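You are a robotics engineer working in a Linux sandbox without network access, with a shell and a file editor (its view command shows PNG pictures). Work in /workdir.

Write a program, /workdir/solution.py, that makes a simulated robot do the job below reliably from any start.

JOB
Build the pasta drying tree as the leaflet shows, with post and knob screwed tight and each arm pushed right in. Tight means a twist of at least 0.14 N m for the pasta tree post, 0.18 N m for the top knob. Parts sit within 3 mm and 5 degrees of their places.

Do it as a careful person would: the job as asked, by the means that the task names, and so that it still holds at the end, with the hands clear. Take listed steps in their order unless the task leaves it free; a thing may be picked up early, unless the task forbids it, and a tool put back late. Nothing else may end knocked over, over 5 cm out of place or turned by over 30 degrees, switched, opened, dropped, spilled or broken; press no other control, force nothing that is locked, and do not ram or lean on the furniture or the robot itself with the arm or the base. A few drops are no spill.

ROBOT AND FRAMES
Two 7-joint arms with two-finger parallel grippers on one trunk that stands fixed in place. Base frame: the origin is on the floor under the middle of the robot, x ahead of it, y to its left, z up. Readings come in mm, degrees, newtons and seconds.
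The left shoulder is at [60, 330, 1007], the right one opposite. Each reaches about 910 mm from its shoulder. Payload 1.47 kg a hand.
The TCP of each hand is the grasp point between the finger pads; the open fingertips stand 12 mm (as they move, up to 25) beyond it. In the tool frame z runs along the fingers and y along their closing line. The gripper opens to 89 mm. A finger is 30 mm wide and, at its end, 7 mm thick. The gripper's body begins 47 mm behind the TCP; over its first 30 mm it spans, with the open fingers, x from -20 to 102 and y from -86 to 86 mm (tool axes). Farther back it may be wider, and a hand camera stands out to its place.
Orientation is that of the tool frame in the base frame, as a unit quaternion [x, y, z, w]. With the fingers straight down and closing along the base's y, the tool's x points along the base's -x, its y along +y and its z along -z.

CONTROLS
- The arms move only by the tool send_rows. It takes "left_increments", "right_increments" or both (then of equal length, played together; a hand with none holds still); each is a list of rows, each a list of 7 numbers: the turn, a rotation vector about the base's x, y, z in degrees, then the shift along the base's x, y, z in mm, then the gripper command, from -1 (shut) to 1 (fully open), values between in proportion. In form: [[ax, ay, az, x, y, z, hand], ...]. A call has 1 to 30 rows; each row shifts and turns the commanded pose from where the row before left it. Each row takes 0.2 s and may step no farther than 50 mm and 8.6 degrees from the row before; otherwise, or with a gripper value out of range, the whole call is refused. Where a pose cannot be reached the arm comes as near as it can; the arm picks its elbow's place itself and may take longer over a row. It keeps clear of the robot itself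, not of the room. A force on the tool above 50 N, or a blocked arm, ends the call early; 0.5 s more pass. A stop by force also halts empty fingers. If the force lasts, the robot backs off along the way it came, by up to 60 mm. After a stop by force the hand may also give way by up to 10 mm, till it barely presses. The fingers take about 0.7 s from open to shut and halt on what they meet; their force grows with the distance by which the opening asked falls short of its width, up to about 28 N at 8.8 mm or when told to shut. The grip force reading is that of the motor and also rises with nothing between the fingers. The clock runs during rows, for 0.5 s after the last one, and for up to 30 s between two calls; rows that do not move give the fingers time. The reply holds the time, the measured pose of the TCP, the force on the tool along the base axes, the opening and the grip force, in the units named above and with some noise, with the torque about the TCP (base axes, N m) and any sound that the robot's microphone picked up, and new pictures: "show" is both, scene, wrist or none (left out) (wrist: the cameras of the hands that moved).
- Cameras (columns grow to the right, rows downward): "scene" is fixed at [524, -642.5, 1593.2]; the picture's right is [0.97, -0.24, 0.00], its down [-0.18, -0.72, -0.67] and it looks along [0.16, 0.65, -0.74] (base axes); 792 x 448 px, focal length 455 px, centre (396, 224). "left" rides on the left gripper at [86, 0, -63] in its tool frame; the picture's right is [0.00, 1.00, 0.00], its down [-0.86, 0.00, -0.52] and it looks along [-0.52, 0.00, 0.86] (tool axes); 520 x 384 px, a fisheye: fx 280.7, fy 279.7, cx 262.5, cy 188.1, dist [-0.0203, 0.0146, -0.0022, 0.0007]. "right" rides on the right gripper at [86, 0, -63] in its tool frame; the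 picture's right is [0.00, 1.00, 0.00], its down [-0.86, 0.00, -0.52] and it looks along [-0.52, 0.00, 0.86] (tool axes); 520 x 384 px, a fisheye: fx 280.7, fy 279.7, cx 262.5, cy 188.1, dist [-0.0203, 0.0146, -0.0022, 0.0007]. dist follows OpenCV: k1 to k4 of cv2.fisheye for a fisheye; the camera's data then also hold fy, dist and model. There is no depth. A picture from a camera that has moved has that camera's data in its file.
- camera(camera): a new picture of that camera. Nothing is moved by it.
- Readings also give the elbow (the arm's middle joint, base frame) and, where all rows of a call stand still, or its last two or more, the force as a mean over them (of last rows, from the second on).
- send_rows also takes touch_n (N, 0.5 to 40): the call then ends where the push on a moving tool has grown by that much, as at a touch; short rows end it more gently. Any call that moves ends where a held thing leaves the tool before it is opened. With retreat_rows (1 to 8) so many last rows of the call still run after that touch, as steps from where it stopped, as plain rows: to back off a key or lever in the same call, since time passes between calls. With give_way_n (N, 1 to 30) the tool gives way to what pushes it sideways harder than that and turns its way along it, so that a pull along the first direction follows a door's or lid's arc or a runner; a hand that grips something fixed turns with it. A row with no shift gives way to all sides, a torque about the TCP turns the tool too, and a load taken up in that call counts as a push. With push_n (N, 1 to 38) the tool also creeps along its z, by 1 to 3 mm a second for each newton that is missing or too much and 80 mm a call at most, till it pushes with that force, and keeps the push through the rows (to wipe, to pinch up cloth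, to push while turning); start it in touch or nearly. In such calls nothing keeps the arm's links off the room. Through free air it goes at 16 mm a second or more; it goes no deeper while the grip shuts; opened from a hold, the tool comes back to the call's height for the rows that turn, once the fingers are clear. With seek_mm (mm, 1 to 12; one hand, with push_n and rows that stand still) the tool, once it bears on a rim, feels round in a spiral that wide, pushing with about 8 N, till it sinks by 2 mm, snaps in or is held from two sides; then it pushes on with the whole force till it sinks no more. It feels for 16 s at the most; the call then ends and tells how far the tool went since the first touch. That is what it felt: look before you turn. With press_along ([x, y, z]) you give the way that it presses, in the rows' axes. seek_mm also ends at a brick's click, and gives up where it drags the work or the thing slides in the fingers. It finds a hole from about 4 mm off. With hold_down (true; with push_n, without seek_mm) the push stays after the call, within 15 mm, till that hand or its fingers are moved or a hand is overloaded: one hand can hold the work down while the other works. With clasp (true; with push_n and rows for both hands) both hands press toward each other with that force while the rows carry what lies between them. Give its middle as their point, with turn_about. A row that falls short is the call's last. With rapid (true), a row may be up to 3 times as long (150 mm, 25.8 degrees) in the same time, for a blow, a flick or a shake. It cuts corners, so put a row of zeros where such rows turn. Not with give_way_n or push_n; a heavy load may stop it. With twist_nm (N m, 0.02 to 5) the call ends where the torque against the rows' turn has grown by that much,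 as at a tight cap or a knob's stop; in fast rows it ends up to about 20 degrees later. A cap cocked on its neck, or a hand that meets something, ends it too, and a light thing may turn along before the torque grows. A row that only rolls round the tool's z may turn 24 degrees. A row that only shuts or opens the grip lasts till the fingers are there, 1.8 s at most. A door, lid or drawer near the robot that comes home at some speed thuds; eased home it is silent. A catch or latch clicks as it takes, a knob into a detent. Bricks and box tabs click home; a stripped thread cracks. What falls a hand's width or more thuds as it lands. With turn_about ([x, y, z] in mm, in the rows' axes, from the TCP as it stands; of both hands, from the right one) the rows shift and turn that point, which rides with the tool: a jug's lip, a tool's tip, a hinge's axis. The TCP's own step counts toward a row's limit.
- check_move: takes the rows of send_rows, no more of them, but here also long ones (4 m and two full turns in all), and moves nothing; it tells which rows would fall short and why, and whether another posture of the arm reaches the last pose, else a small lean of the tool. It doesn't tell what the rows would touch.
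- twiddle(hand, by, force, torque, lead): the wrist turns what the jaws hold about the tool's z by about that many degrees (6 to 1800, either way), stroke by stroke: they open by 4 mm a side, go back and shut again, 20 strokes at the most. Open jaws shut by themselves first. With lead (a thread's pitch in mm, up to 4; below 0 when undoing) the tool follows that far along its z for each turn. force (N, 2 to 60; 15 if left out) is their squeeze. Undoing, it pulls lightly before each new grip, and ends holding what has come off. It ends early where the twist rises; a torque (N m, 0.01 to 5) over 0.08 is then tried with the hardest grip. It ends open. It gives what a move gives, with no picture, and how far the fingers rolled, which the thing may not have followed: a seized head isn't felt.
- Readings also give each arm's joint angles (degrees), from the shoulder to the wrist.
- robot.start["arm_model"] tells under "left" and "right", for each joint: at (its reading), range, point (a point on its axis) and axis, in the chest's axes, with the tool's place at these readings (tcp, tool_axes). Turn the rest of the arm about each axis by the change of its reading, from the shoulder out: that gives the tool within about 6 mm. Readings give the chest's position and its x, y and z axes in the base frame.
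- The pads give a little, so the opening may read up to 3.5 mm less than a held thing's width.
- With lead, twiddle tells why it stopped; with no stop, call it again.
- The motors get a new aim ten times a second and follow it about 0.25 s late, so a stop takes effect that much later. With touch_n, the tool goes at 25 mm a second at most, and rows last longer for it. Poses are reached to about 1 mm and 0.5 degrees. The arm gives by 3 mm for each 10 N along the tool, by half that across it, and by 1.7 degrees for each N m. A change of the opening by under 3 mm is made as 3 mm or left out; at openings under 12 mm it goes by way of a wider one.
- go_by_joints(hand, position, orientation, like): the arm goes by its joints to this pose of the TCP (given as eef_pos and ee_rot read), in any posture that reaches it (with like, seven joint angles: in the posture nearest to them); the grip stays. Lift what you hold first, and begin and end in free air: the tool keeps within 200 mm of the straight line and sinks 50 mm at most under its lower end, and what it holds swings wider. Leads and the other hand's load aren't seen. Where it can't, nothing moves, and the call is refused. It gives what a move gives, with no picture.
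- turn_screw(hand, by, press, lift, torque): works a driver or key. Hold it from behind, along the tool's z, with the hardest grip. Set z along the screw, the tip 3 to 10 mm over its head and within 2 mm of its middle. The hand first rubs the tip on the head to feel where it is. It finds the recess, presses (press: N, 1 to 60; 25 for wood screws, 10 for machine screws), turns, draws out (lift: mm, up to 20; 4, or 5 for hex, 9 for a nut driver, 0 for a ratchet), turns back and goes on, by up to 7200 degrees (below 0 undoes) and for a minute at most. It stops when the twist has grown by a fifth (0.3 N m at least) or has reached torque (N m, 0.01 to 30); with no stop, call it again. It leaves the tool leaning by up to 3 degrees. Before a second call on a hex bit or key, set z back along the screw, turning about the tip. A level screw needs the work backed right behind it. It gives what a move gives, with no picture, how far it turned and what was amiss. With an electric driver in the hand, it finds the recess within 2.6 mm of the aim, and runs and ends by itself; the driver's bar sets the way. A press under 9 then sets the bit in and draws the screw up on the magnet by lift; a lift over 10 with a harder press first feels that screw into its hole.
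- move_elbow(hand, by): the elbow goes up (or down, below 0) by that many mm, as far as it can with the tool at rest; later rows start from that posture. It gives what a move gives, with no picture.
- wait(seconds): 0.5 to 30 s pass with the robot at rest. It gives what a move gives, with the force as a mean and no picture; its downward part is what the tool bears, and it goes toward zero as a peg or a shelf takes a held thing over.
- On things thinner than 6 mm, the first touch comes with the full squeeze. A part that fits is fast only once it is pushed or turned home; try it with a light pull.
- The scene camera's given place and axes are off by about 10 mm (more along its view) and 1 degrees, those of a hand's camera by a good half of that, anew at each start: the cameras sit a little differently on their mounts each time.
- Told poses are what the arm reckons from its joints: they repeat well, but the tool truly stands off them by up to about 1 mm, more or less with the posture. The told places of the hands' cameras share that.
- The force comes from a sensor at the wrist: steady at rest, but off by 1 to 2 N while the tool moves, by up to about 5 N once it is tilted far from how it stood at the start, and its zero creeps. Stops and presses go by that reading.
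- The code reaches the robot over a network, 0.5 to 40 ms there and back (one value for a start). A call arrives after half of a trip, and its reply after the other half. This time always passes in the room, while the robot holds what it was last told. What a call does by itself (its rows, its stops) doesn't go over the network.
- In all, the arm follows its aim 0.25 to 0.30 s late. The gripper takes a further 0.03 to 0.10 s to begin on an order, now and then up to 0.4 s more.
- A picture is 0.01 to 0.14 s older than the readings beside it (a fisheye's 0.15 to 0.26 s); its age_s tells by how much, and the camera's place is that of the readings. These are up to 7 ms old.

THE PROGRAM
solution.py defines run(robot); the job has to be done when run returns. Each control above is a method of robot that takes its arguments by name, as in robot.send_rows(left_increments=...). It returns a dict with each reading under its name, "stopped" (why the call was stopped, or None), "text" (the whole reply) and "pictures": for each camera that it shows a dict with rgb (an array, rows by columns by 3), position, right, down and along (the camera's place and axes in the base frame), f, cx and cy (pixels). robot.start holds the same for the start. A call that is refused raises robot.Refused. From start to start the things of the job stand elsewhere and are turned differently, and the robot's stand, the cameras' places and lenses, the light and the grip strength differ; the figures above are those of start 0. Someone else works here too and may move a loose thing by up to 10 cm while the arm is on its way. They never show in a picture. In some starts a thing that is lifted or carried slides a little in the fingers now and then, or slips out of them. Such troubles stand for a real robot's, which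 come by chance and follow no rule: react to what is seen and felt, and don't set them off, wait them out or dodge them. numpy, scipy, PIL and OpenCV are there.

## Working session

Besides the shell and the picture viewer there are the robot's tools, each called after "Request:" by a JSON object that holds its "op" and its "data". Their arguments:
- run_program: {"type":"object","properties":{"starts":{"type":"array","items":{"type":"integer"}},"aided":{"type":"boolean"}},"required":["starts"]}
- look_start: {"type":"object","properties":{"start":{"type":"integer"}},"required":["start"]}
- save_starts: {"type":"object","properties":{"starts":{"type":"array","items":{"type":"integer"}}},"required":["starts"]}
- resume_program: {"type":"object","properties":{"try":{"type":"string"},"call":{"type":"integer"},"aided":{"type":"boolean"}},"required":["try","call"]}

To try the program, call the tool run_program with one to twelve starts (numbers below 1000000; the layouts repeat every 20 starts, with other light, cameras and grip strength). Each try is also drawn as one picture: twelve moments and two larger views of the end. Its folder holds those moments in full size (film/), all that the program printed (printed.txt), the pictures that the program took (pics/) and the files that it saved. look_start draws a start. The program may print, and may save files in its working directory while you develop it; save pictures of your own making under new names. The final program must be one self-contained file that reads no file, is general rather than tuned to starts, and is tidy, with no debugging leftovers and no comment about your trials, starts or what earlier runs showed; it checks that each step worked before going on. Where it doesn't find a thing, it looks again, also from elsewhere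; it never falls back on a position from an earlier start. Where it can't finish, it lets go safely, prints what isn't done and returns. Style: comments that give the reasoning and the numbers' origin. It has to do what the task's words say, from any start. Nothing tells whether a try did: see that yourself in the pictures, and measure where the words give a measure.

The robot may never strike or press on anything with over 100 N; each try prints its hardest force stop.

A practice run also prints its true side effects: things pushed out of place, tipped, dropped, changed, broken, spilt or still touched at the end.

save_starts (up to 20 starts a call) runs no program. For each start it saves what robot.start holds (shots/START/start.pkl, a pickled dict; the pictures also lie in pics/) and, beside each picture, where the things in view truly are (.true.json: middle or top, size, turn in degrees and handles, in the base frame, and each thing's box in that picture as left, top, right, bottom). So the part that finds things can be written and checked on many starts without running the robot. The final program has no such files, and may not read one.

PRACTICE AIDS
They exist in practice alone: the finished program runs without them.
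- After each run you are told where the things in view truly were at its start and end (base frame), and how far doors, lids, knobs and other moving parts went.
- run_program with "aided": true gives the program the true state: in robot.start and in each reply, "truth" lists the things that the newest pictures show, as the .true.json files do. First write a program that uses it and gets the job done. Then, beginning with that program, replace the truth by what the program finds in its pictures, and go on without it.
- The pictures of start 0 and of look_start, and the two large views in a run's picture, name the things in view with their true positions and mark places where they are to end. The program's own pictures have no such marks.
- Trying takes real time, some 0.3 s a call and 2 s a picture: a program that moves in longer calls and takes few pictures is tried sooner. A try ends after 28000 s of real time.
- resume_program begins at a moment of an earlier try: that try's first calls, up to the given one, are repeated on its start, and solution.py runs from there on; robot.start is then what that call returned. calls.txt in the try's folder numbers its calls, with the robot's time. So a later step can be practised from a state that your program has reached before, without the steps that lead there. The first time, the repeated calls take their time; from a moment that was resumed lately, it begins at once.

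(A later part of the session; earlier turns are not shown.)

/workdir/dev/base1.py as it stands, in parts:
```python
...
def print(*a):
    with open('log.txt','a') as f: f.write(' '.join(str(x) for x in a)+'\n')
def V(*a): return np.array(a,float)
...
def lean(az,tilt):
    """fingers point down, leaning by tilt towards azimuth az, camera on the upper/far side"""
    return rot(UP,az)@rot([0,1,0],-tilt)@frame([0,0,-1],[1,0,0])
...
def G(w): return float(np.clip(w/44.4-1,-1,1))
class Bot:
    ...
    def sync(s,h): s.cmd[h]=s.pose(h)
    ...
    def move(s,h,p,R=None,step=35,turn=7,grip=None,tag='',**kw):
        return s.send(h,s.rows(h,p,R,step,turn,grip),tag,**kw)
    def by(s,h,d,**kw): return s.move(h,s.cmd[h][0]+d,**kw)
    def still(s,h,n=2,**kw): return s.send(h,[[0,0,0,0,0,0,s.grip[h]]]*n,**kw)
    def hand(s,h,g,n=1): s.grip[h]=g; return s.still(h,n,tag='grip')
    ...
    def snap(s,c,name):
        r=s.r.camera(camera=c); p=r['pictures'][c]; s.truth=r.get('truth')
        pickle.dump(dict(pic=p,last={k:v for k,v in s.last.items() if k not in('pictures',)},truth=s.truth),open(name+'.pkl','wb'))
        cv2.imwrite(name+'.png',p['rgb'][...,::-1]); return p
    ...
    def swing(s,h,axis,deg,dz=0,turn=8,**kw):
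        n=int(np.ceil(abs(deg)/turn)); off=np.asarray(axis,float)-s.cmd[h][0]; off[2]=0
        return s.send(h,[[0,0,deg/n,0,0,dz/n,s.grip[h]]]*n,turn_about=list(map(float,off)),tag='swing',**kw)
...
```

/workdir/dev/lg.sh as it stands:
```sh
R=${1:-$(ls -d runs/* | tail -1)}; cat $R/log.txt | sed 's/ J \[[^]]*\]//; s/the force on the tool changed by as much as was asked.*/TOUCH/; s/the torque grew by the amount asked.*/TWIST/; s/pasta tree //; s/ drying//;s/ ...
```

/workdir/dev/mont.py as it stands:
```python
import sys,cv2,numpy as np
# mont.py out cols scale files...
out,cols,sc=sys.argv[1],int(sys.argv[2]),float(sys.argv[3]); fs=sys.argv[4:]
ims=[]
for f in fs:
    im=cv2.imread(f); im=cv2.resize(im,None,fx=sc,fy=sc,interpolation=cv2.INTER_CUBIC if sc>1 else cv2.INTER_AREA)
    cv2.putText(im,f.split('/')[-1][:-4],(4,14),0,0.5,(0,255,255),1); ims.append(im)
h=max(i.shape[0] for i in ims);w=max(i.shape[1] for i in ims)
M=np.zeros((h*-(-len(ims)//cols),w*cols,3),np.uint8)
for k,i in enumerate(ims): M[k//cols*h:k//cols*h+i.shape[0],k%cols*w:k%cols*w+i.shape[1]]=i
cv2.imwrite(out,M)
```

```bash
cd /workdir; R=$(ls -d runs/* | tail -1); sh dev/lg.sh > /tmp/l; grep 'rest' /tmp/l; grep -v '^ l\|rest' /tmp/l | sed 's/ a \[[^]]*\]//' | grep -v 'TRUE post\|TRUE six' | cut -c1-140;  python dev/mont.py v/a.png 2 1 $R/{a3,a2,t0,s0}.png
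```

```text
  rest l at [650.2 129.6 797.6] e [-0.8 -0.3  0.6] a [-0.2 -0.1 -0. ] F [-0.6, -0.5, 2.2] T [0.01, -0.02, 0.04] gap 0.0 21.6 t 457.2
  rest l at [650.2 129.6 797.6] e [-0.8 -0.3  3.6] a [-0.2 -0.1 -0. ] F [-2.3, -0.4, 5.7] T [0.07, 0.02, 0.08] gap 0.0 22.1 t 458.9
  rest l at [650.2 129.6 797.6] e [-0.8 -0.3  6.6] a [-0.1 -0.2  0. ] F [-4.6, 0.6, 10.8] T [0.11, 0.13, 0.1] gap 0.0 22.2 t 460.5
  rest l at [650.2 129.6 797.5] e [-0.8 -0.3  9.5] a [-0.1 -0.3  0. ] F [-7.1, 1.8, 15.7] T [0.11, 0.19, 0.09] gap 0.0 22.1 t 462.1
  rest l at [650.2 129.6 797.5] e [-0.8 -0.3 12.5] a [-0.  -0.3  0.1] F [-9, 2.7, 20.8] T [0.15, 0.33, 0.06] gap 0.0 22.0 t 463.8
  rest l at [650.1 129.6 797.5] e [-0.9 -0.3 15.5] a [ 0.  -0.5  0.1] F [-11.7, 3.7, 26] T [0.19, 0.38, 0.07] gap 0.0 21.9 t 465.4
  rest l at [650.1 129.5 797.5] e [-0.9 -0.4 18.5] a [ 0.1 -0.5 -0. ] F [-14.3, 4.8, 31.1] T [0.2, 0.43, 0.09] gap 0.0 22.2 t 467.0
  rest l at [650.1 129.5 797.5] e [-0.9 -0.4 21.5] a [ 0.1 -0.6  0.1] F [-16.6, 5.8, 35.8] T [0.22, 0.5, 0.08] gap 0.0 21.9 t 468.7
 r at [ 694.4   76.6 1100.7] e [-1.6  0.3  0.7] F [-0.2, 0.1, 0.5] T [-0.06, 0.02, -0.02] gap 45.5 0.1 t 471.4 right hand out of reach, appr
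 r at [ 694.3   75.2 1050. ] e [-1.7 -1.1  1. ] F [0.4, 0.4, 0.1] T [-0.07, 0.07, 0.01] gap 45.5 0.0 t 472.6
stroke r at [ 694.5   76.4 1050.1] e [-1.5  0.1  1.1] F [5.5, 3, 1.2] T [0.14, 0.01, 0.02] gap 33.3 28.8 t 475.8 right hand out of reach, ap
stroke r at [ 693.5   75.9 1049.8] e [-2.5 -0.4  0.8] F [0.5, -0.2, 0.6] T [-0.02, 0.07, 0.01] gap 45.9 0.1 t 479.6
   TRUE square hub [696, 76, 1002] yaw -64.0 tilt 0 [989, 1015]
   TRUE top knob [696, 76, 1035] yaw 169.0 tilt 0 [1018, 1052]
stroke r at [ 693.8   76.3 1050.1] e [-2.2  0.   1.1] F [5.7, 4, 0.9] T [-0.01, 0.07, 0] gap 33.7 28.4 t 483.2
stroke r at [ 694.5   75.7 1048.8] e [-1.5 -0.6 -0.2] F [0.2, 0.3, 0.2] T [-0.06, 0.04, -0.01] gap 45.5 0.0 t 487.5
stroke r at [ 694.9   76.  1048.7] e [-1.1 -0.3 -0.3] F [1.3, 2.7, 0] T [-0.03, 0.07, 0] gap 33.3 27.8 t 491.5
stroke r at [ 694.7   75.2 1048.8] e [-1.3 -1.1 -0.2] F [0.3, 0.2, 0.4] T [-0.07, 0.05, 0.01] gap 45.9 0.0 t 494.7
stroke r at [ 694.5   76.1 1048.4] e [-1.5 -0.2 -0.6] F [2.8, 4.4, 0.5] T [-0.01, 0.17, 0] gap 33.7 27.3 t 497.9
stroke r at [ 695.3   74.8 1048.7] e [-0.7 -1.5 -0.3] F [0.3, 0.2, 0] T [-0.05, 0.05, 0] gap 45.5 0.0 t 501.6
 r at [ 695.    76.  1048.4] e [-1.  -0.3  0.4] F [0.3, 0.1, 0.4] T [-0.05, 0.05, 0] gap 45.5 0.0 t 502.3
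stroke r at [ 695.2   75.9 1047.5] e [-0.8 -0.4 -0.5] F [3.1, 3.3, 0.3] T [-0.01, 0.09, 0.01] gap 32.7 27.9 t 507.3
stroke r at [ 695.1   75.9 1047.9] e [-0.9 -0.4 -0.1] F [0.1, -0.4, -0.4] T [0.07, 0.02, 0] gap 45.9 0.1 t 510.9
   TRUE square hub [696, 76, 1002] yaw -63.0 tilt 0 [989, 1015]
   TRUE top knob [696, 76, 1034] yaw 169.0 tilt 0 [1017, 1051]
stroke r at [ 694.8   75.9 1047.5] e [-1.2 -0.4 -0.5] F [3.9, 3.7, 0.3] T [-0.03, 0.12, 0] gap 33.7 27.1 t 515.3
stroke r at [ 694.7   75.5 1049.5] e [-1.3 -0.8  1.5] F [0.3, -0.1, 0.7] T [-0.05, 0.06, -0.01] gap 45.5 0.1 t 518.8
stroke r at [ 694.7   76.  1049.3] e [-1.3 -0.3  1.3] F [4.6, 3, 3.9] T [-0.04, 0.11, 0] gap 32.7 28.5 t 522.7
stroke r at [ 695.3   74.9 1048.2] e [-0.7 -1.4  0.2] F [0.3, 0.2, 0.6] T [-0.07, 0.06, 0] gap 45.9 0.1 t 526.3
stroke r at [ 694.8   75.9 1047.4] e [-1.2 -0.4 -0.6] F [4.3, 3.4, 0.4] T [0.01, 0.12, 0] gap 33.7 27.7 t 529.4
stroke r at [ 695.3   74.7 1048.3] e [-0.7 -1.6  0.3] F [0.1, 0.1, 0.2] T [-0.05, 0.02, -0.01] gap 45.5 0.0 t 533.0
 r at [ 695.4   76.  1046.5] e [-0.6 -0.3 -0.5] F [0.2, -0.1, 0.5] T [-0.04, 0.05, 0] gap 45.5 0.0 t 533.7
stroke r at [ 695.2   76.  1047.2] e [-0.8 -0.3  0.2] F [3.4, 2.9, 0.8] T [0.02, 0.1, 0.01] gap 32.7 28.5 t 537.8
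stroke r at [ 695.1   76.  1046.4] e [-0.9 -0.3 -0.6] F [0.2, 0.3, 0.2] T [-0.06, 0.03, -0.01] gap 45.9 0.0 t 541.5
   TRUE square hub [696, 76, 1002] yaw -63.0 tilt 0 [989, 1015]
   TRUE top knob [696, 76, 1033] yaw 167.0 tilt 0 [1016, 1050]
stroke r at [ 695.    76.2 1046.9] e [-1.  -0.1 -0.1] F [2.1, 1.1, 1.2] T [0.03, -0.02, -0.01] gap 33.7 27.3 t 545.0
stroke r at [ 695.1   75.5 1046.6] e [-0.9 -0.8 -0.4] F [0, 0.4, -0.2] T [-0.03, 0.01, -0.01] gap 45.9 0.0 t 548.2
stroke r at [ 695.    76.1 1046.4] e [-1.  -0.2 -0.6] F [2, 2.1, 0] T [0.02, 0.13, 0] gap 32.7 27.8 t 552.1
stroke r at [ 695.3   75.4 1047. ] e [-0.7 -0.9  0. ] F [0.3, 0.7, 0.1] T [-0.08, 0.05, 0] gap 45.5 0.1 t 555.2
stroke r at [ 695.2   76.  1046.1] e [-0.8 -0.3 -0.9] F [2.7, 2.1, 0] T [-0.01, 0.09, 0] gap 34.0 27.2 t 558.8
stroke r at [ 695.1   76.1 1047.4] e [-0.9 -0.2  0.4] F [0.2, 0.3, 0.4] T [-0.05, 0.04, -0.01] gap 45.5 0.0 t 561.9
 r at [ 695.1   75.5 1046.3] e [-0.9 -0.8  0.3] F [0.2, 0.1, 0.3] T [-0.06, 0.03, -0.01] gap 45.5 0.1 t 562.6
stroke r at [ 695.6   75.4 1045.8] e [-0.4 -0.9 -0.2] F [-1, -0.2, 1.2] T [0.02, 0.11, -0.12] gap 32.3 27.4 t 564.4 stopped in row 5 (right 
 r at [ 695.6   75.4 1045.8] e [0. 0. 0.] F [-1.5, -0.4, 2.2] T [-0.01, 0.21, -0.1] gap 32.3 28.2 t 565.5
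   TRUE foot [696, 76, 761] yaw -179.0 tilt 0 [740, 782]
   TRUE square hub [697, 76, 1002] yaw -64.0 tilt 0 [989, 1015]
   TRUE top knob [696, 76, 1032] yaw -128.0 tilt 0 [1015, 1049]
swing r at [ 695.6   75.3 1045.8] e [ 0.  -0.1  0. ] F [-1.6, -0.1, 2.2] T [-0.02, 0.08, 0.24] gap 32.3 28.6 t 566.2
   TRUE foot [696, 76, 761] yaw -179.0 tilt 0 [740, 782]
   TRUE square hub [697, 76, 1002] yaw -64.0 tilt 0 [989, 1015]
   TRUE top knob [696, 76, 1032] yaw -129.0 tilt 0 [1015, 1049]
swing r at [ 695.6   75.4 1045.8] e [ 0.1 -0.   0. ] F [-1.5, -0.1, 2.6] T [-0.01, 0.12, 0.24] gap 32.3 27.3 t 567.0
   TRUE foot [696, 76, 761] yaw -179.0 tilt 0 [740, 782]
   TRUE square hub [697, 76, 1002] yaw -65.0 tilt 0 [989, 1015]
   TRUE top knob [696, 76, 1032] yaw -131.0 tilt 0 [1015, 1049]
swing r at [ 695.6   75.3 1045.8] e [ 0.1 -0.1  0. ] F [-1.5, 0.6, 2.8] T [-0.02, 0.12, 0.23] gap 32.3 27.4 t 567.7
   TRUE foot [696, 76, 761] yaw -179.0 tilt 0 [740, 782]
   TRUE square hub [697, 76, 1002] yaw -67.0 tilt 0 [989, 1015]
   TRUE top knob [696, 76, 1032] yaw -133.0 tilt 0 [1015, 1049]
swing r at [ 695.5   75.4 1045.6] e [ 0.  -0.1 -0.2] F [-1.8, 0.2, 2.9] T [-0.09, 0.17, 0.22] gap 32.3 28.0 t 568.5
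   TRUE foot [696, 76, 761] yaw -179.0 tilt 0 [740, 782]
   TRUE square hub [697, 76, 1002] yaw -68.0 tilt 0 [989, 1015]
   TRUE top knob [696, 76, 1032] yaw -135.0 tilt 0 [1015, 1049]
swing r at [ 695.5   75.4 1045.6] e [ 0.1 -0.1 -0.2] F [-1.5, 0.7, 2.3] T [-0.04, 0.08, 0.17] gap 32.3 27.5 t 569.2
   TRUE foot [696, 76, 761] yaw -179.0 tilt 0 [740, 782]
   TRUE square hub [697, 76, 1002] yaw -68.0 tilt 0 [989, 1015]
   TRUE top knob [696, 76, 1032] yaw -137.0 tilt 0 [1015, 1049]
swing r at [ 695.5   75.4 1045.5] e [ 0.1 -0.1 -0.3] F [-2, 0.7, 2.4] T [-0.03, 0.07, 0.15] gap 32.3 27.8 t 569.9
   TRUE foot [696, 76, 761] yaw -179.0 tilt 0 [740, 782]
   TRUE square hub [697, 75, 1002] yaw -69.0 tilt 0 [989, 1015]
   TRUE top knob [696, 76, 1032] yaw -140.0 tilt 0 [1015, 1049]
swing r at [ 695.5   75.4 1045.5] e [ 0.1 -0.1 -0.3] F [-2, 0.7, 2.6] T [-0.05, 0.14, 0.17] gap 32.3 28.3 t 570.6
   TRUE foot [696, 76, 761] yaw -179.0 tilt 0 [740, 782]
   TRUE square hub [697, 75, 1002] yaw -70.0 tilt 0 [989, 1015]
   TRUE top knob [696, 76, 1032] yaw -141.0 tilt 0 [1015, 1049]
swing r at [ 695.5   75.4 1045.5] e [ 0.1 -0.1 -0.3] F [-2.1, 0.7, 1.3] T [-0.06, 0.05, 0.16] gap 32.3 28.3 t 571.4
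   TRUE foot [696, 76, 761] yaw -179.0 tilt 0 [740, 782]
   TRUE square hub [697, 75, 1002] yaw -70.0 tilt 0 [989, 1015]
   TRUE top knob [696, 76, 1032] yaw -143.0 tilt 0 [1015, 1049]
grip r at [ 694.8   76.1 1045.6] e [-0.6  0.6 -0.2] F [0.3, 0.1, 0.3] T [-0.03, 0.07, -0.01] gap 59.7 0.1 t 573.1
 r at [ 694.6   75.2 1095.7] e [-0.8 -0.3 -0.1] F [0.6, 0, 0.4] T [-0.02, 0.1, 0] gap 59.7 0.1 t 574.1
   TRUE foot [696, 76, 761] yaw -179.0 tilt 0 [740, 782]
   TRUE square hub [697, 75, 1002] yaw -70.0 tilt 0 [989, 1015]
   TRUE top knob [696, 76, 1032] yaw -143.0 tilt 0 [1015, 1049]
 r at [ 694.4   75.5 1095.9] e [-1.  -0.   0.1] F [0.5, 0, 0.3] T [-0.02, 0.1, 0.01] gap 59.7 0.0 t 575.1
```

```bash
cd /workdir; R=runs/009_start0; grep -A200 'stopped in row' $R/log.txt | awk '/TRUE/{for(i=1;i<=NF;i++) if($i=="yaw") printf "%s=%s ", $(3)$(4), $(i+1); next}{print ""; print}' | sed 's/ J \[[^]]*\]//; s/at \[[^]]*\]//' | cut -c1-330 | head -30; grep -v TRUE $R/log.txt | sed 's/.* t [0-9.]*//' | sort | uniq -c
```

```text
stroke r  e [-0.4 -0.9 -0.2] a [ 0.  -1.1 64.6] F [-1.0, -0.2, 1.2] T [0.02, 0.11, -0.12] gap 32.3 27.4 t 564.4 stopped in row 5 (right hand): the torque grew by the amount asked; the commanded pose is now the measured one

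 r  e [0. 0. 0.] a [ 0. -0.  0.] F [-1.5, -0.4, 2.2] T [-0.01, 0.21, -0.1] gap 32.3 28.2 t 565.5
treefoot=-179.0 hub[696.0,=-65.0 hub[697.0,=-64.0 treepost=-119.0 knob[696.0,=-128.0 
swing r  e [ 0.  -0.1  0. ] a [-0.  -0.   0.7] F [-1.6, -0.1, 2.2] T [-0.02, 0.08, 0.24] gap 32.3 28.6 t 566.2
treefoot=-179.0 hub[696.0,=-66.0 hub[697.0,=-64.0 treepost=-119.0 knob[696.0,=-129.0 
swing r  e [ 0.1 -0.   0. ] a [0.  0.  0.7] F [-1.5, -0.1, 2.6] T [-0.01, 0.12, 0.24] gap 32.3 27.3 t 567.0
treefoot=-179.0 hub[696.0,=-67.0 hub[697.0,=-65.0 treepost=-120.0 knob[696.0,=-131.0 
swing r  e [ 0.1 -0.1  0. ] a [0.  0.1 0.7] F [-1.5, 0.6, 2.8] T [-0.02, 0.12, 0.23] gap 32.3 27.4 t 567.7
treefoot=-179.0 hub[696.0,=-68.0 hub[697.0,=-67.0 treepost=-121.0 knob[696.0,=-133.0 
swing r  e [ 0.  -0.1 -0.2] a [-0.   0.1  0.6] F [-1.8, 0.2, 2.9] T [-0.09, 0.17, 0.22] gap 32.3 28.0 t 568.5
treefoot=-179.0 hub[696.0,=-69.0 hub[697.0,=-68.0 treepost=-123.0 knob[696.0,=-135.0 
swing r  e [ 0.1 -0.1 -0.2] a [0.  0.1 0.6] F [-1.5, 0.7, 2.3] T [-0.04, 0.08, 0.17] gap 32.3 27.5 t 569.2
treefoot=-179.0 hub[696.0,=-70.0 hub[697.0,=-68.0 treepost=-123.0 knob[696.0,=-137.0 
swing r  e [ 0.1 -0.1 -0.3] a [0.1 0.  0.5] F [-2.0, 0.7, 2.4] T [-0.03, 0.07, 0.15] gap 32.3 27.8 t 569.9
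treefoot=-179.0 hub[696.0,=-71.0 hub[697.0,=-69.0 treepost=-124.0 knob[696.0,=-140.0 
swing r  e [ 0.1 -0.1 -0.3] a [-0.   0.1  0.7] F [-2.0, 0.7, 2.6] T [-0.05, 0.14, 0.17] gap 32.3 28.3 t 570.6
treefoot=-179.0 hub[696.0,=-71.0 hub[697.0,=-70.0 treepost=-125.0 knob[696.0,=-141.0 
swing r  e [ 0.1 -0.1 -0.3] a [0.1 0.2 0.8] F [-2.1, 0.7, 1.3] T [-0.06, 0.05, 0.16] gap 32.3 28.3 t 571.4
treefoot=-179.0 hub[696.0,=-72.0 hub[697.0,=-70.0 treepost=-125.0 knob[696.0,=-143.0 
grip r  e [-0.6  0.6 -0.2] a [-0.1 -0.3  0.2] F [0.3, 0.1, 0.3] T [-0.03, 0.07, -0.01] gap 59.7 0.1 t 573.1

 r  e [-0.8 -0.3 -0.1] a [-0.3  0.   0.2] F [0.6, 0.0, 0.4] T [-0.02, 0.1, 0.0] gap 59.7 0.1 t 574.1
treefoot=-179.0 hub[696.0,=-72.0 hub[697.0,=-70.0 treepost=-125.0 knob[696.0,=-143.0 
 r  e [-1.  -0.   0.1] a [-0.3  0.   0.2] F [0.5, 0.0, 0.3] T [-0.02, 0.1, 0.01] gap 59.7 0.0 t 575.1
     58 
      1  right hand out of reach, approached as far as the arm can: row 11 (row 11: the arm is stretched; short by 1.0 mm and 6.0 degrees)
      1  right hand out of reach, approached as far as the arm can: row 12 (row 12: the arm is stretched; short by 1.0 mm and 4.0 degrees)
      1  stopped in row 5 (right hand): the torque grew by the amount asked; the commanded pose is now the measured one
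```

View /workdir/v/a.png

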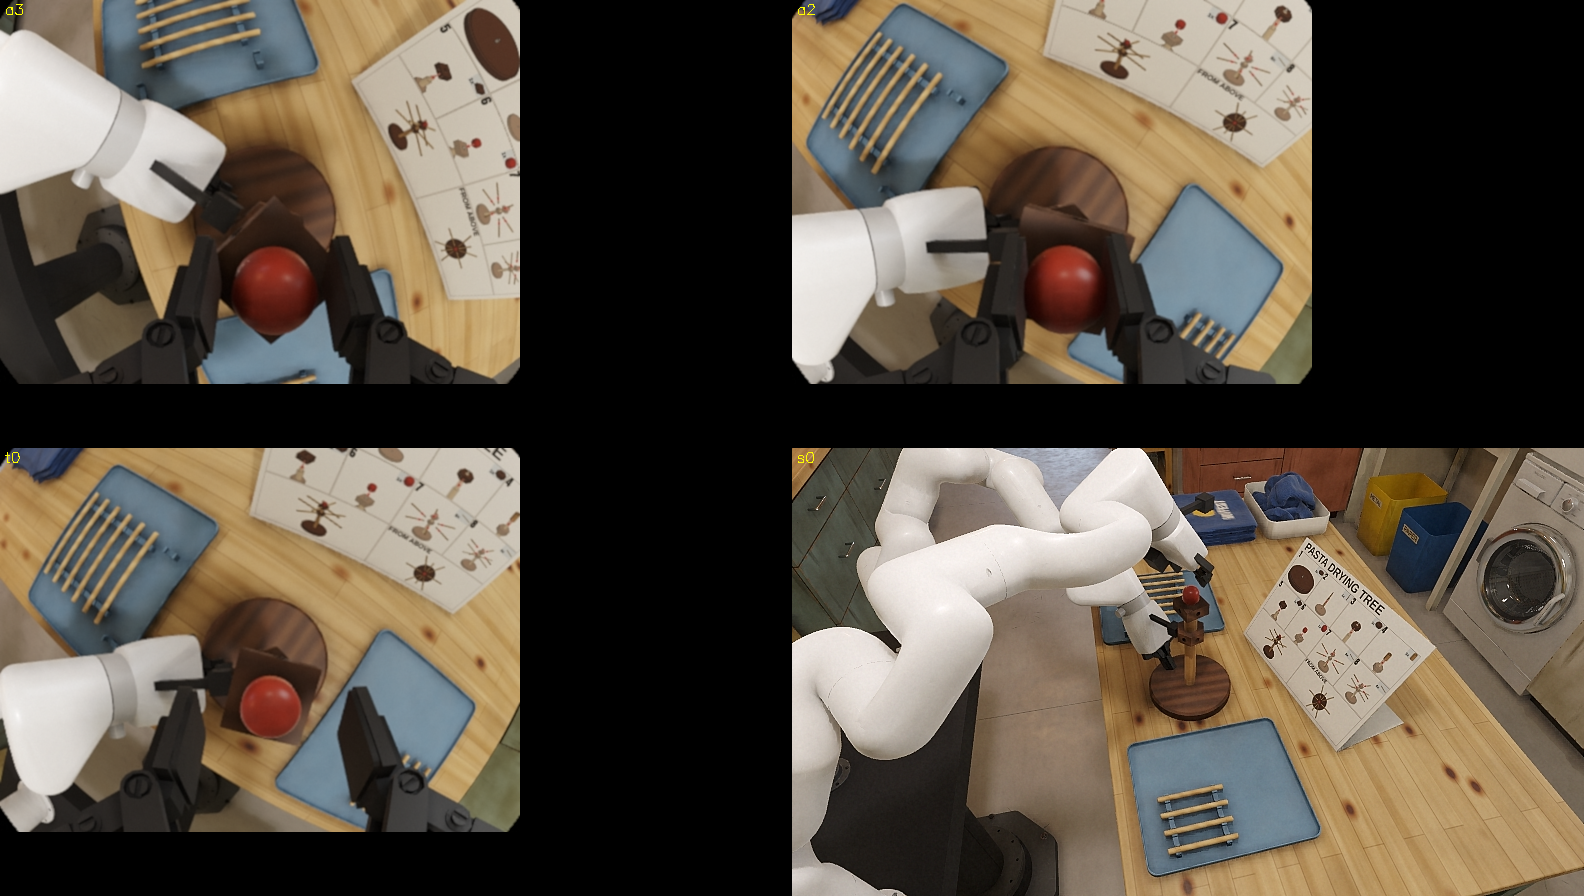

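```bash
cd /workdir; tail -1 runs/009_start0/calls.txt; python - <<'EOF'
s=open('dev/base1.py').read()
s+='''    def yaws(s,cam,*names):
        s.snap(cam,'tmp'); print('   YAW',*['%s %s %d t%d;'%(x['name'].replace('pasta tree ','')[:5],[int(v) for v in x['centre']],x['yaw'],x['tilt']) for x in s.truth if any(n in x['name'] for n in names)])
'''
open('dev/base1.py','w').write(s)
EOF
cat > dev/e9.py <<'EOF'
def run(robot):
    b=Bot(robot); L,Rt='left','right'; b.grip[Rt]=G(60); b.grip[L]=-1
    c=V(696,76,0); A=('knob','hub','post','foot')
    b.by(L,V(-30,30,60)); b.sync(L); b.move(L,[560,300,1000]); b.yaws(Rt,*A)
    # turn the square hub, nothing held
    b.move(Rt,c+V(0,0,1080),lean(20,40),grip=G(76)); b.move(Rt,c+V(0,0,1018),step=15); b.hand(Rt,-1); b.yaws(Rt,*A)
    for d in (-6,-6,6,6): b.swing(Rt,c,d,turn=1); b.yaws(Rt,*A)
    b.hand(Rt,G(76)); b.by(Rt,V(0,0,60)); b.sync(Rt)
    b.move(Rt,c+V(0,0,1090),lean(60,30),grip=G(46)); b.move(Rt,c+V(0,0,1047),step=15); b.hand(Rt,-1); b.yaws(Rt,*A)
    for t in (0.15,0.2,0.25,0.3,0.35,0.4,0.5):
        b.hand(Rt,G(46)); b.still(Rt); b.sync(Rt); b.move(Rt,c+V(0,0,1047),lean(50,30)); b.hand(Rt,-1)
        print('twist',t); b.swing(Rt,c,-15,turn=0.5,twist_nm=t); b.yaws(Rt,*A)
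EOF
cat dev/base1.py dev/e9.py > solution.py
```

```text
373 575.1 s send_rows
```

Request:
{"op": "resume_program", "data": {"try": "runs/009_start0", "call": 373, "aided": true}}

```text
start 0: the program ran to its end; ended at 650 s after 63 calls; force stops 0; side effects: pasta knob is still touched; picture: runs/010_start0/film.png
truly, at the start (base frame, mm): pasta tree foot middle [699.0, 87.0, 761.0], turned -164.0 degrees; six-sided hub middle [596.0, -115.0, 757.0], turned -89.0 degrees; long drying arm middle [678.0, 526.0, 761.0], turned -1.0 degrees; long drying arm middle [677.0, 491.0, 761.0], turned -1.0 degrees; long drying arm middle [676.0, 456.0, 761.0], turned -1.0 degrees; long drying arm middle [676.0, 421.0, 761.0], turned -1.0 degrees; long drying arm middle [675.0, 386.0, 761.0], turned -1.0 degrees; long drying arm middle [674.0, 351.0, 761.0], turned -1.0 degrees; square hub middle [696.0, -113.0, 757.0], turned -89.0 degrees; short drying arm middle [632.0, -210.0, 761.0], turned 1.0 degrees; short drying arm middle [633.0, -245.0, 761.0], turned 1.0 degrees; short drying arm middle [634.0, -280.0, 761.0], turned 1.0 degrees; short drying arm middle [634.0, -315.0, 761.0], turned 1.0 degrees; spacer sleeve middle [791.0, -112.0, 766.0], turned -89.0 degrees; pasta tree post middle [673.0, 304.0, 766.0], turned -91.0 degrees; top knob middle [792.0, -202.0, 761.0], turned -89.0 degrees
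truly, at the end (base frame, mm): pasta tree foot middle [696.0, 75.0, 761.0], turned 177.0 degrees; six-sided hub middle [696.0, 75.0, 931.0], turned -78.0 degrees; long drying arm middle [678.0, 526.0, 761.0], turned -1.0 degrees; long drying arm middle [677.0, 491.0, 761.0], turned -1.0 degrees; long drying arm middle [676.0, 456.0, 761.0], turned -1.0 degrees; long drying arm middle [676.0, 421.0, 761.0], turned -1.0 degrees; long drying arm middle [675.0, 386.0, 761.0], turned -1.0 degrees; long drying arm middle [674.0, 351.0, 761.0], turned -1.0 degrees; square hub middle [696.0, 75.0, 1002.0], turned -84.0 degrees; short drying arm middle [633.0, -210.0, 761.0], turned 1.0 degrees; short drying arm middle [633.0, -245.0, 761.0], turned 1.0 degrees; short drying arm middle [634.0, -280.0, 761.0], turned 1.0 degrees; short drying arm middle [634.0, -315.0, 761.0], turned 1.0 degrees; spacer sleeve middle [696.0, 75.0, 967.0], turned -92.0 degrees; pasta tree post middle [696.0, 75.0, 898.0], turned -131.0 degrees; top knob middle [696.0, 75.0, 1032.0], turned -161.0 degrees
```

```bash
cd /workdir; sh dev/lg.sh | grep 'YAW\|swing\|twist' | sed 's/ gap.* t / t /' | cut -c1-200
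```

```text
   YAW foot [696, 76, 761] -179 t0; six-s [696, 75, 931] -72 t0; squar [696, 76, 1002] -70 t0; post [696, 76, 898] -125 t0; top k [696, 76, 1032] -143 t0;
   YAW foot [696, 76, 761] -179 t0; six-s [696, 75, 931] -72 t0; squar [696, 76, 1002] -70 t0; post [696, 76, 898] -125 t0; top k [696, 76, 1032] -143 t0;
swing r at [ 696.3   75.9 1017.4] e [ 0.3 -0.1 -0.6] a [-0.1 -0.1  0.8] F [0.2, -0.9, 0.6] T [-0.03, 0.13, 0.44] t 584.9
   YAW foot [696, 76, 761] -179 t0; six-s [696, 76, 931] -74 t0; squar [696, 76, 1002] -75 t0; post [696, 76, 898] -127 t0; top k [696, 76, 1032] -148 t0;
swing r at [ 696.2   76.2 1017.4] e [ 0.2  0.2 -0.6] a [-0.1 -0.1  0.7] F [0.9, 0.6, 0.4] T [-0.01, 0.09, 0.42] t 586.6
   YAW foot [696, 77, 761] 179 t0; six-s [696, 76, 931] -76 t0; squar [696, 76, 1002] -81 t0; post [696, 77, 898] -129 t0; top k [696, 76, 1032] -154 t0;
swing r at [ 696.3   76.2 1017.5] e [ 0.3  0.2 -0.5] a [-0.1 -0.1 -0.7] F [0.4, 1.7, 0.6] T [-0.01, 0.07, -0.24] t 588.4
   YAW foot [696, 77, 761] 179 t0; six-s [696, 76, 931] -71 t0; squar [696, 76, 1002] -77 t0; post [696, 76, 898] -124 t0; top k [696, 76, 1032] -149 t0;
swing r at [ 696.4   76.3 1017.5] e [ 0.4  0.3 -0.5] a [-0.1 -0.  -0.4] F [0.1, 1.1, 0.3] T [-0.02, 0.08, -0.21] t 590.1
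   YAW foot [696, 77, 761] 179 t0; six-s [696, 76, 931] -65 t0; squar [696, 76, 1002] -70 t0; post [696, 76, 898] -118 t0; top k [696, 76, 1032] -143 t0;
   YAW foot [696, 77, 761] 179 t0; six-s [696, 76, 931] -65 t0; squar [696, 76, 1002] -70 t0; post [696, 77, 898] -118 t0; top k [696, 76, 1032] -143 t0;
twist 0.15
swing r at [ 695.4   76.2 1047.2] e [-0.6  0.2  0.2] a [-0.  -0.3 13.9] F [0.3, 0.5, 0.1] T [0.02, -0.04, 0.01] t 601.7 stopped in row 4 (right hand): TWIST
   YAW foot [696, 77, 761] 179 t0; six-s [696, 77, 931] -65 t0; squar [696, 77, 1002] -71 t0; post [696, 77, 898] -118 t0; top k [696, 77, 1032] -143 t0;
twist 0.2
swing r at [ 695.5   76.4 1047.7] e [-0.5  0.4  0.7] a [ 0.2  0.1 14.3] F [0.1, 0.2, 1.8] T [-0.04, 0.13, -0.06] t 606.9 stopped in row 3 (right hand): TWIST
   YAW foot [696, 77, 761] 179 t0; six-s [696, 77, 931] -66 t0; squar [696, 77, 1002] -72 t0; post [696, 77, 898] -119 t0; top k [696, 77, 1032] -144 t0;
twist 0.25
swing r at [ 696.2   76.4 1047.1] e [0.2 0.4 0.1] a [ 0.1 -0.  11.9] F [0.6, 0.2, 0.4] T [0, 0.07, 0.03] t 614.4 stopped in row 8 (right hand): TWIST
   YAW foot [696, 77, 761] 179 t0; six-s [697, 76, 931] -69 t0; squar [697, 76, 1002] -75 t0; post [696, 77, 898] -122 t0; top k [696, 77, 1032] -147 t0;
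twist 0.3
swing r at [ 695.6   76.4 1047.4] e [-0.4  0.4  0.4] a [-0.4 -0.1  5. ] F [0.5, -0.3, 0.8] T [-0.11, 0.22, -0.07] t 626.2 stopped in row 22 (right hand): TWIST
   YAW foot [696, 77, 761] 179 t0; six-s [697, 76, 931] -76 t0; squar [697, 76, 1002] -82 t0; post [696, 77, 898] -129 t0; top k [696, 77, 1032] -155 t0;
twist 0.35
swing r at [ 695.6   76.1 1047. ] e [-0.4  0.1  0. ] a [-0.1 -0.1 14.8] F [0.6, 0.3, 0.2] T [0.01, -0.01, 0.02] t 631.7 stopped in row 3 (right hand): TWIST
   YAW foot [696, 77, 761] 179 t0; six-s [697, 76, 931] -76 t0; squar [697, 76, 1002] -82 t0; post [696, 77, 898] -129 t0; top k [696, 77, 1032] -155 t0;
twist 0.4
swing r at [ 695.5   76.  1047.1] e [-0.5  0.   0.1] a [-0.1 -0.  14.7] F [0.5, 0.1, 0.3] T [-0.06, 0.09, 0.01] t 636.5 stopped in row 4 (right hand): TWIST
   YAW foot [696, 77, 761] 179 t0; six-s [697, 76, 931] -76 t0; squar [697, 76, 1002] -82 t0; post [696, 77, 898] -129 t0; top k [696, 77, 1032] -155 t0;
twist 0.5
swing r at [ 696.4   75.8 1047.1] e [ 0.4 -0.2  0.1] a [-0.2 -0.3  0.6] F [1.4, -0.8, 0.6] T [-0.04, 0.09, 0.31] t 649.8
   YAW foot [696, 75, 761] 177 t0; six-s [696, 75, 931] -78 t0; squar [696, 75, 1002] -84 t0; post [696, 75, 898] -131 t0; top k [696, 75, 1032] -161 t0;
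```

```bash
cd /workdir && ls . dev runs && cat dev/base1.py dev/kin.py dev/e9.py dev/lg.sh
```

```text
.:
dev
pics
runs
shots
solution.py
start0
v

dev:
base0.py
base1.py
e1.py
e2.py
e3.py
e4.py
e5.py
e6.py
e7.py
e8.py
e9.py
kin.py
lg.sh
mont.py

runs:
002_start0
003_start0
004_start0
005_start0
006_start0
007_start0
008_start0
009_start0
010_start0
import numpy as np, pickle, cv2
from scipy.spatial.transform import Rotation as Rot
np.set_printoptions(precision=2, suppress=True, linewidth=200)
UP=np.array([0,0,1.])
def print(*a):
    with open('log.txt','a') as f: f.write(' '.join(str(x) for x in a)+'\n')
def V(*a): return np.array(a,float)
def unit(v):
    v=np.asarray(v,float); return v/np.linalg.norm(v)
def frame(z,x):
    z=unit(z); x=np.asarray(x,float); x=unit(x-z*(x@z)); return np.column_stack([x,np.cross(z,x),z])
def rot(axis,deg): return Rot.from_rotvec(unit(axis)*np.radians(deg)).as_matrix()
def lean(az,tilt):
    """fingers point down, leaning by tilt towards azimuth az, camera on the upper/far side"""
    return rot(UP,az)@rot([0,1,0],-tilt)@frame([0,0,-1],[1,0,0])
CAM=np.array([86,0,-63.])
def G(w): return float(np.clip(w/44.4-1,-1,1))
class Bot:
    def __init__(s,robot):
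        s.r=robot; s.last=dict(robot.start); s.grip={'left':1.,'right':1.}
        s.cmd={h:s.pose(h) for h in('left','right')}
    def upd(s,r):
        s.last.update(r); return r
    def sync(s,h): s.cmd[h]=s.pose(h)
    def pose(s,h): return np.array(s.last[h+'_eef_pos'],float), Rot.from_quat(s.last[h+'_ee_rot']).as_matrix()
    def rep(s,h,tag=''):
        r=s.last; q,Q=s.pose(h); p,R=s.cmd[h]
        extra=[l for l in r['text'].split('\n') if not l.startswith(('left_','right_','time','chest','left joints','right joints'))]
        print(tag,h[0],'at',q,'e',np.round(q-p,1),'a',np.round(Rot.from_matrix(Q@R.T).as_rotvec(degrees=True),1),'F',r[h+'_ft_force'],'T',r[h+'_torque'],'gap',r[h+'_finger_gap'],r[h+'_grasp_force'],'J',[int(j) for j in r[h+'_joint angles']],'t',r['time'],*extra)
    def send(s,h,rows,tag='',**kw):
        while rows:
            r=s.upd(s.r.send_rows(**{h+'_increments':rows[:30]},**kw))
            p,R=s.cmd[h]
            a=np.array(kw.get('turn_about',[0,0,0]),float); al=R.T@a
            for w in rows[:30]:
                c=p+R@al+w[3:6]; R=Rot.from_rotvec(w[:3],degrees=True).as_matrix()@R; p=c-R@al
            s.cmd[h]=(p,R); s.grip[h]=rows[:30][-1][6]; rows=rows[30:]
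            if r['stopped']: break
        s.rep(h,tag)
        if r['stopped'] or 'push_n' in kw or 'give_way_n' in kw: s.sync(h)
        return r
    def rows(s,h,p,R=None,step=35,turn=7,grip=None,frm=None):
        p0,R0=frm or s.cmd[h]
        if R is None: R=R0
        if p is None: p=p0
        rv=Rot.from_matrix(R@R0.T).as_rotvec(degrees=True); d=np.asarray(p,float)-p0
        n=int(max(1,np.ceil(np.linalg.norm(d)/step),np.ceil(np.linalg.norm(rv)/turn)))
        g=s.grip[h] if grip is None else grip
        return [[*map(float,rv/n),*map(float,d/n),g]]*n
    def move(s,h,p,R=None,step=35,turn=7,grip=None,tag='',**kw):
        return s.send(h,s.rows(h,p,R,step,turn,grip),tag,**kw)
    def by(s,h,d,**kw): return s.move(h,s.cmd[h][0]+d,**kw)
    def still(s,h,n=2,**kw): return s.send(h,[[0,0,0,0,0,0,s.grip[h]]]*n,**kw)
    def hand(s,h,g,n=1): s.grip[h]=g; return s.still(h,n,tag='grip')
    def joints(s,h,p,R,like):
        s.upd(s.r.go_by_joints(hand=h,position=list(map(float,p)),orientation=list(Rot.from_matrix(R).as_quat()),like=like)); s.cmd[h]=(np.array(p,float),R); s.rep(h,'joints'); s.sync(h)
    def snap(s,c,name):
        r=s.r.camera(camera=c); p=r['pictures'][c]; s.truth=r.get('truth')
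        pickle.dump(dict(pic=p,last={k:v for k,v in s.last.items() if k not in('pictures',)},truth=s.truth),open(name+'.pkl','wb'))
        cv2.imwrite(name+'.png',p['rgb'][...,::-1]); return p
    def tell(s,*names):
        t=s.truth
        if isinstance(t,dict): t=t.get('things',t)
        for x in t:
            if any(n in x['name'] for n in names): print('   TRUE',x['name'],x['centre'],'yaw',x['yaw'],'tilt',x['tilt'],x['foot_top_z'])
    def look(s,h,target,along,dist,up=(0,0,1)):
        a=unit(along); u=np.asarray(up,float); u=unit(u-a*(u@a))
        c,sn=0.8556,0.5176
        R=frame(c*a+sn*u,-sn*a+c*u); p=np.asarray(target,float)-a*dist-R@CAM
        return s.move(h,p,R)
    def swing(s,h,axis,deg,dz=0,turn=8,**kw):
        n=int(np.ceil(abs(deg)/turn)); off=np.asarray(axis,float)-s.cmd[h][0]; off[2]=0
        return s.send(h,[[0,0,deg/n,0,0,dz/n,s.grip[h]]]*n,turn_about=list(map(float,off)),tag='swing',**kw)
    def where(s,name):
        return [x for x in s.truth if name in x['name']]
    def stroke(s,h,axis,deg,grip,turn=8.4,**kw):
        n=int(np.ceil(abs(deg)/turn)); off=np.asarray(axis,float)-s.cmd[h][0]; off[2]=0
        return s.send(h,[[0,0,0,0,0,0,grip]]+[[0,0,deg/n,0,0,0,grip]]*n,turn_about=list(map(float,off)),tag='stroke',**kw)
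    def yaws(s,cam,*names):
        s.snap(cam,'tmp'); print('   YAW',*['%s %s %d t%d;'%(x['name'].replace('pasta tree ','')[:5],[int(v) for v in x['centre']],x['yaw'],x['tilt']) for x in s.truth if any(n in x['name'] for n in names)])
import numpy as np
from scipy.spatial.transform import Rotation as Rot
def rodr(a,t):
    K=np.array([[0,-a[2],a[1]],[a[2],0,-a[0]],[-a[1],a[0],0]]); return np.eye(3)+np.sin(t)*K+(1-np.cos(t))*K@K
class Kin:
    def __init__(s,start,h):
        m=start['arm_model'][h]; s.at=np.array(m['at']); s.rng=np.array(m['range'])
        c=np.array(start['chest position']); s.P=np.array(m['point'])+c; s.A=np.array(m['axis']); s.A/=np.linalg.norm(s.A,axis=1)[:,None]
        s.tcp=np.array(m['tcp'])+c; s.R=Rot.from_matrix(np.array(m['tool_axes']).T).as_matrix()
    def fk(s,q):
        R=np.eye(3);t=np.zeros(3);P=[];A=[]
        for i in range(7):
            p=R@s.P[i]+t;a=R@s.A[i];P.append(p);A.append(a)
            Q=rodr(a,np.radians(q[i]-s.at[i])); R=Q@R; t=Q@(t-p)+p
        return R@s.tcp+t,R@s.R,np.array(P),np.array(A)
    def ik(s,p,R,q0,it=100,margin=3):
        q=np.array(q0,float)
        for _ in range(it):
            x,Q,P,A=s.fk(q)
            e=np.r_[p-x,200*Rot.from_matrix(R@Q.T).as_rotvec()]
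            if np.linalg.norm(e)<0.05: break
            J=np.vstack([np.cross(A,x-P).T,200*A.T])
            dq=np.degrees(J.T@np.linalg.solve(J@J.T+100*np.eye(6),e)); dq*=min(1,15/np.abs(dq).max())
            q=np.clip(q+dq,s.rng[:,0]+margin,s.rng[:,1]-margin)
        return q,np.linalg.norm(e)
def run(robot):
    b=Bot(robot); L,Rt='left','right'; b.grip[Rt]=G(60); b.grip[L]=-1
    c=V(696,76,0); A=('knob','hub','post','foot')
    b.by(L,V(-30,30,60)); b.sync(L); b.move(L,[560,300,1000]); b.yaws(Rt,*A)
    # turn the square hub, nothing held
    b.move(Rt,c+V(0,0,1080),lean(20,40),grip=G(76)); b.move(Rt,c+V(0,0,1018),step=15); b.hand(Rt,-1); b.yaws(Rt,*A)
    for d in (-6,-6,6,6): b.swing(Rt,c,d,turn=1); b.yaws(Rt,*A)
    b.hand(Rt,G(76)); b.by(Rt,V(0,0,60)); b.sync(Rt)
    b.move(Rt,c+V(0,0,1090),lean(60,30),grip=G(46)); b.move(Rt,c+V(0,0,1047),step=15); b.hand(Rt,-1); b.yaws(Rt,*A)
    for t in (0.15,0.2,0.25,0.3,0.35,0.4,0.5):
        b.hand(Rt,G(46)); b.still(Rt); b.sync(Rt); b.move(Rt,c+V(0,0,1047),lean(50,30)); b.hand(Rt,-1)
        print('twist',t); b.swing(Rt,c,-15,turn=0.5,twist_nm=t); b.yaws(Rt,*A)
R=${1:-$(ls -d runs/* | tail -1)}; cat $R/log.txt | sed 's/ J \[[^]]*\]//; s/the force on the tool changed by as much as was asked.*/TOUCH/; s/the torque grew by the amount asked.*/TWIST/; s/pasta tree //; s/ drying//;s/\.0\]/]/g; s/\.0,/,/g' | cut -c1-300
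```

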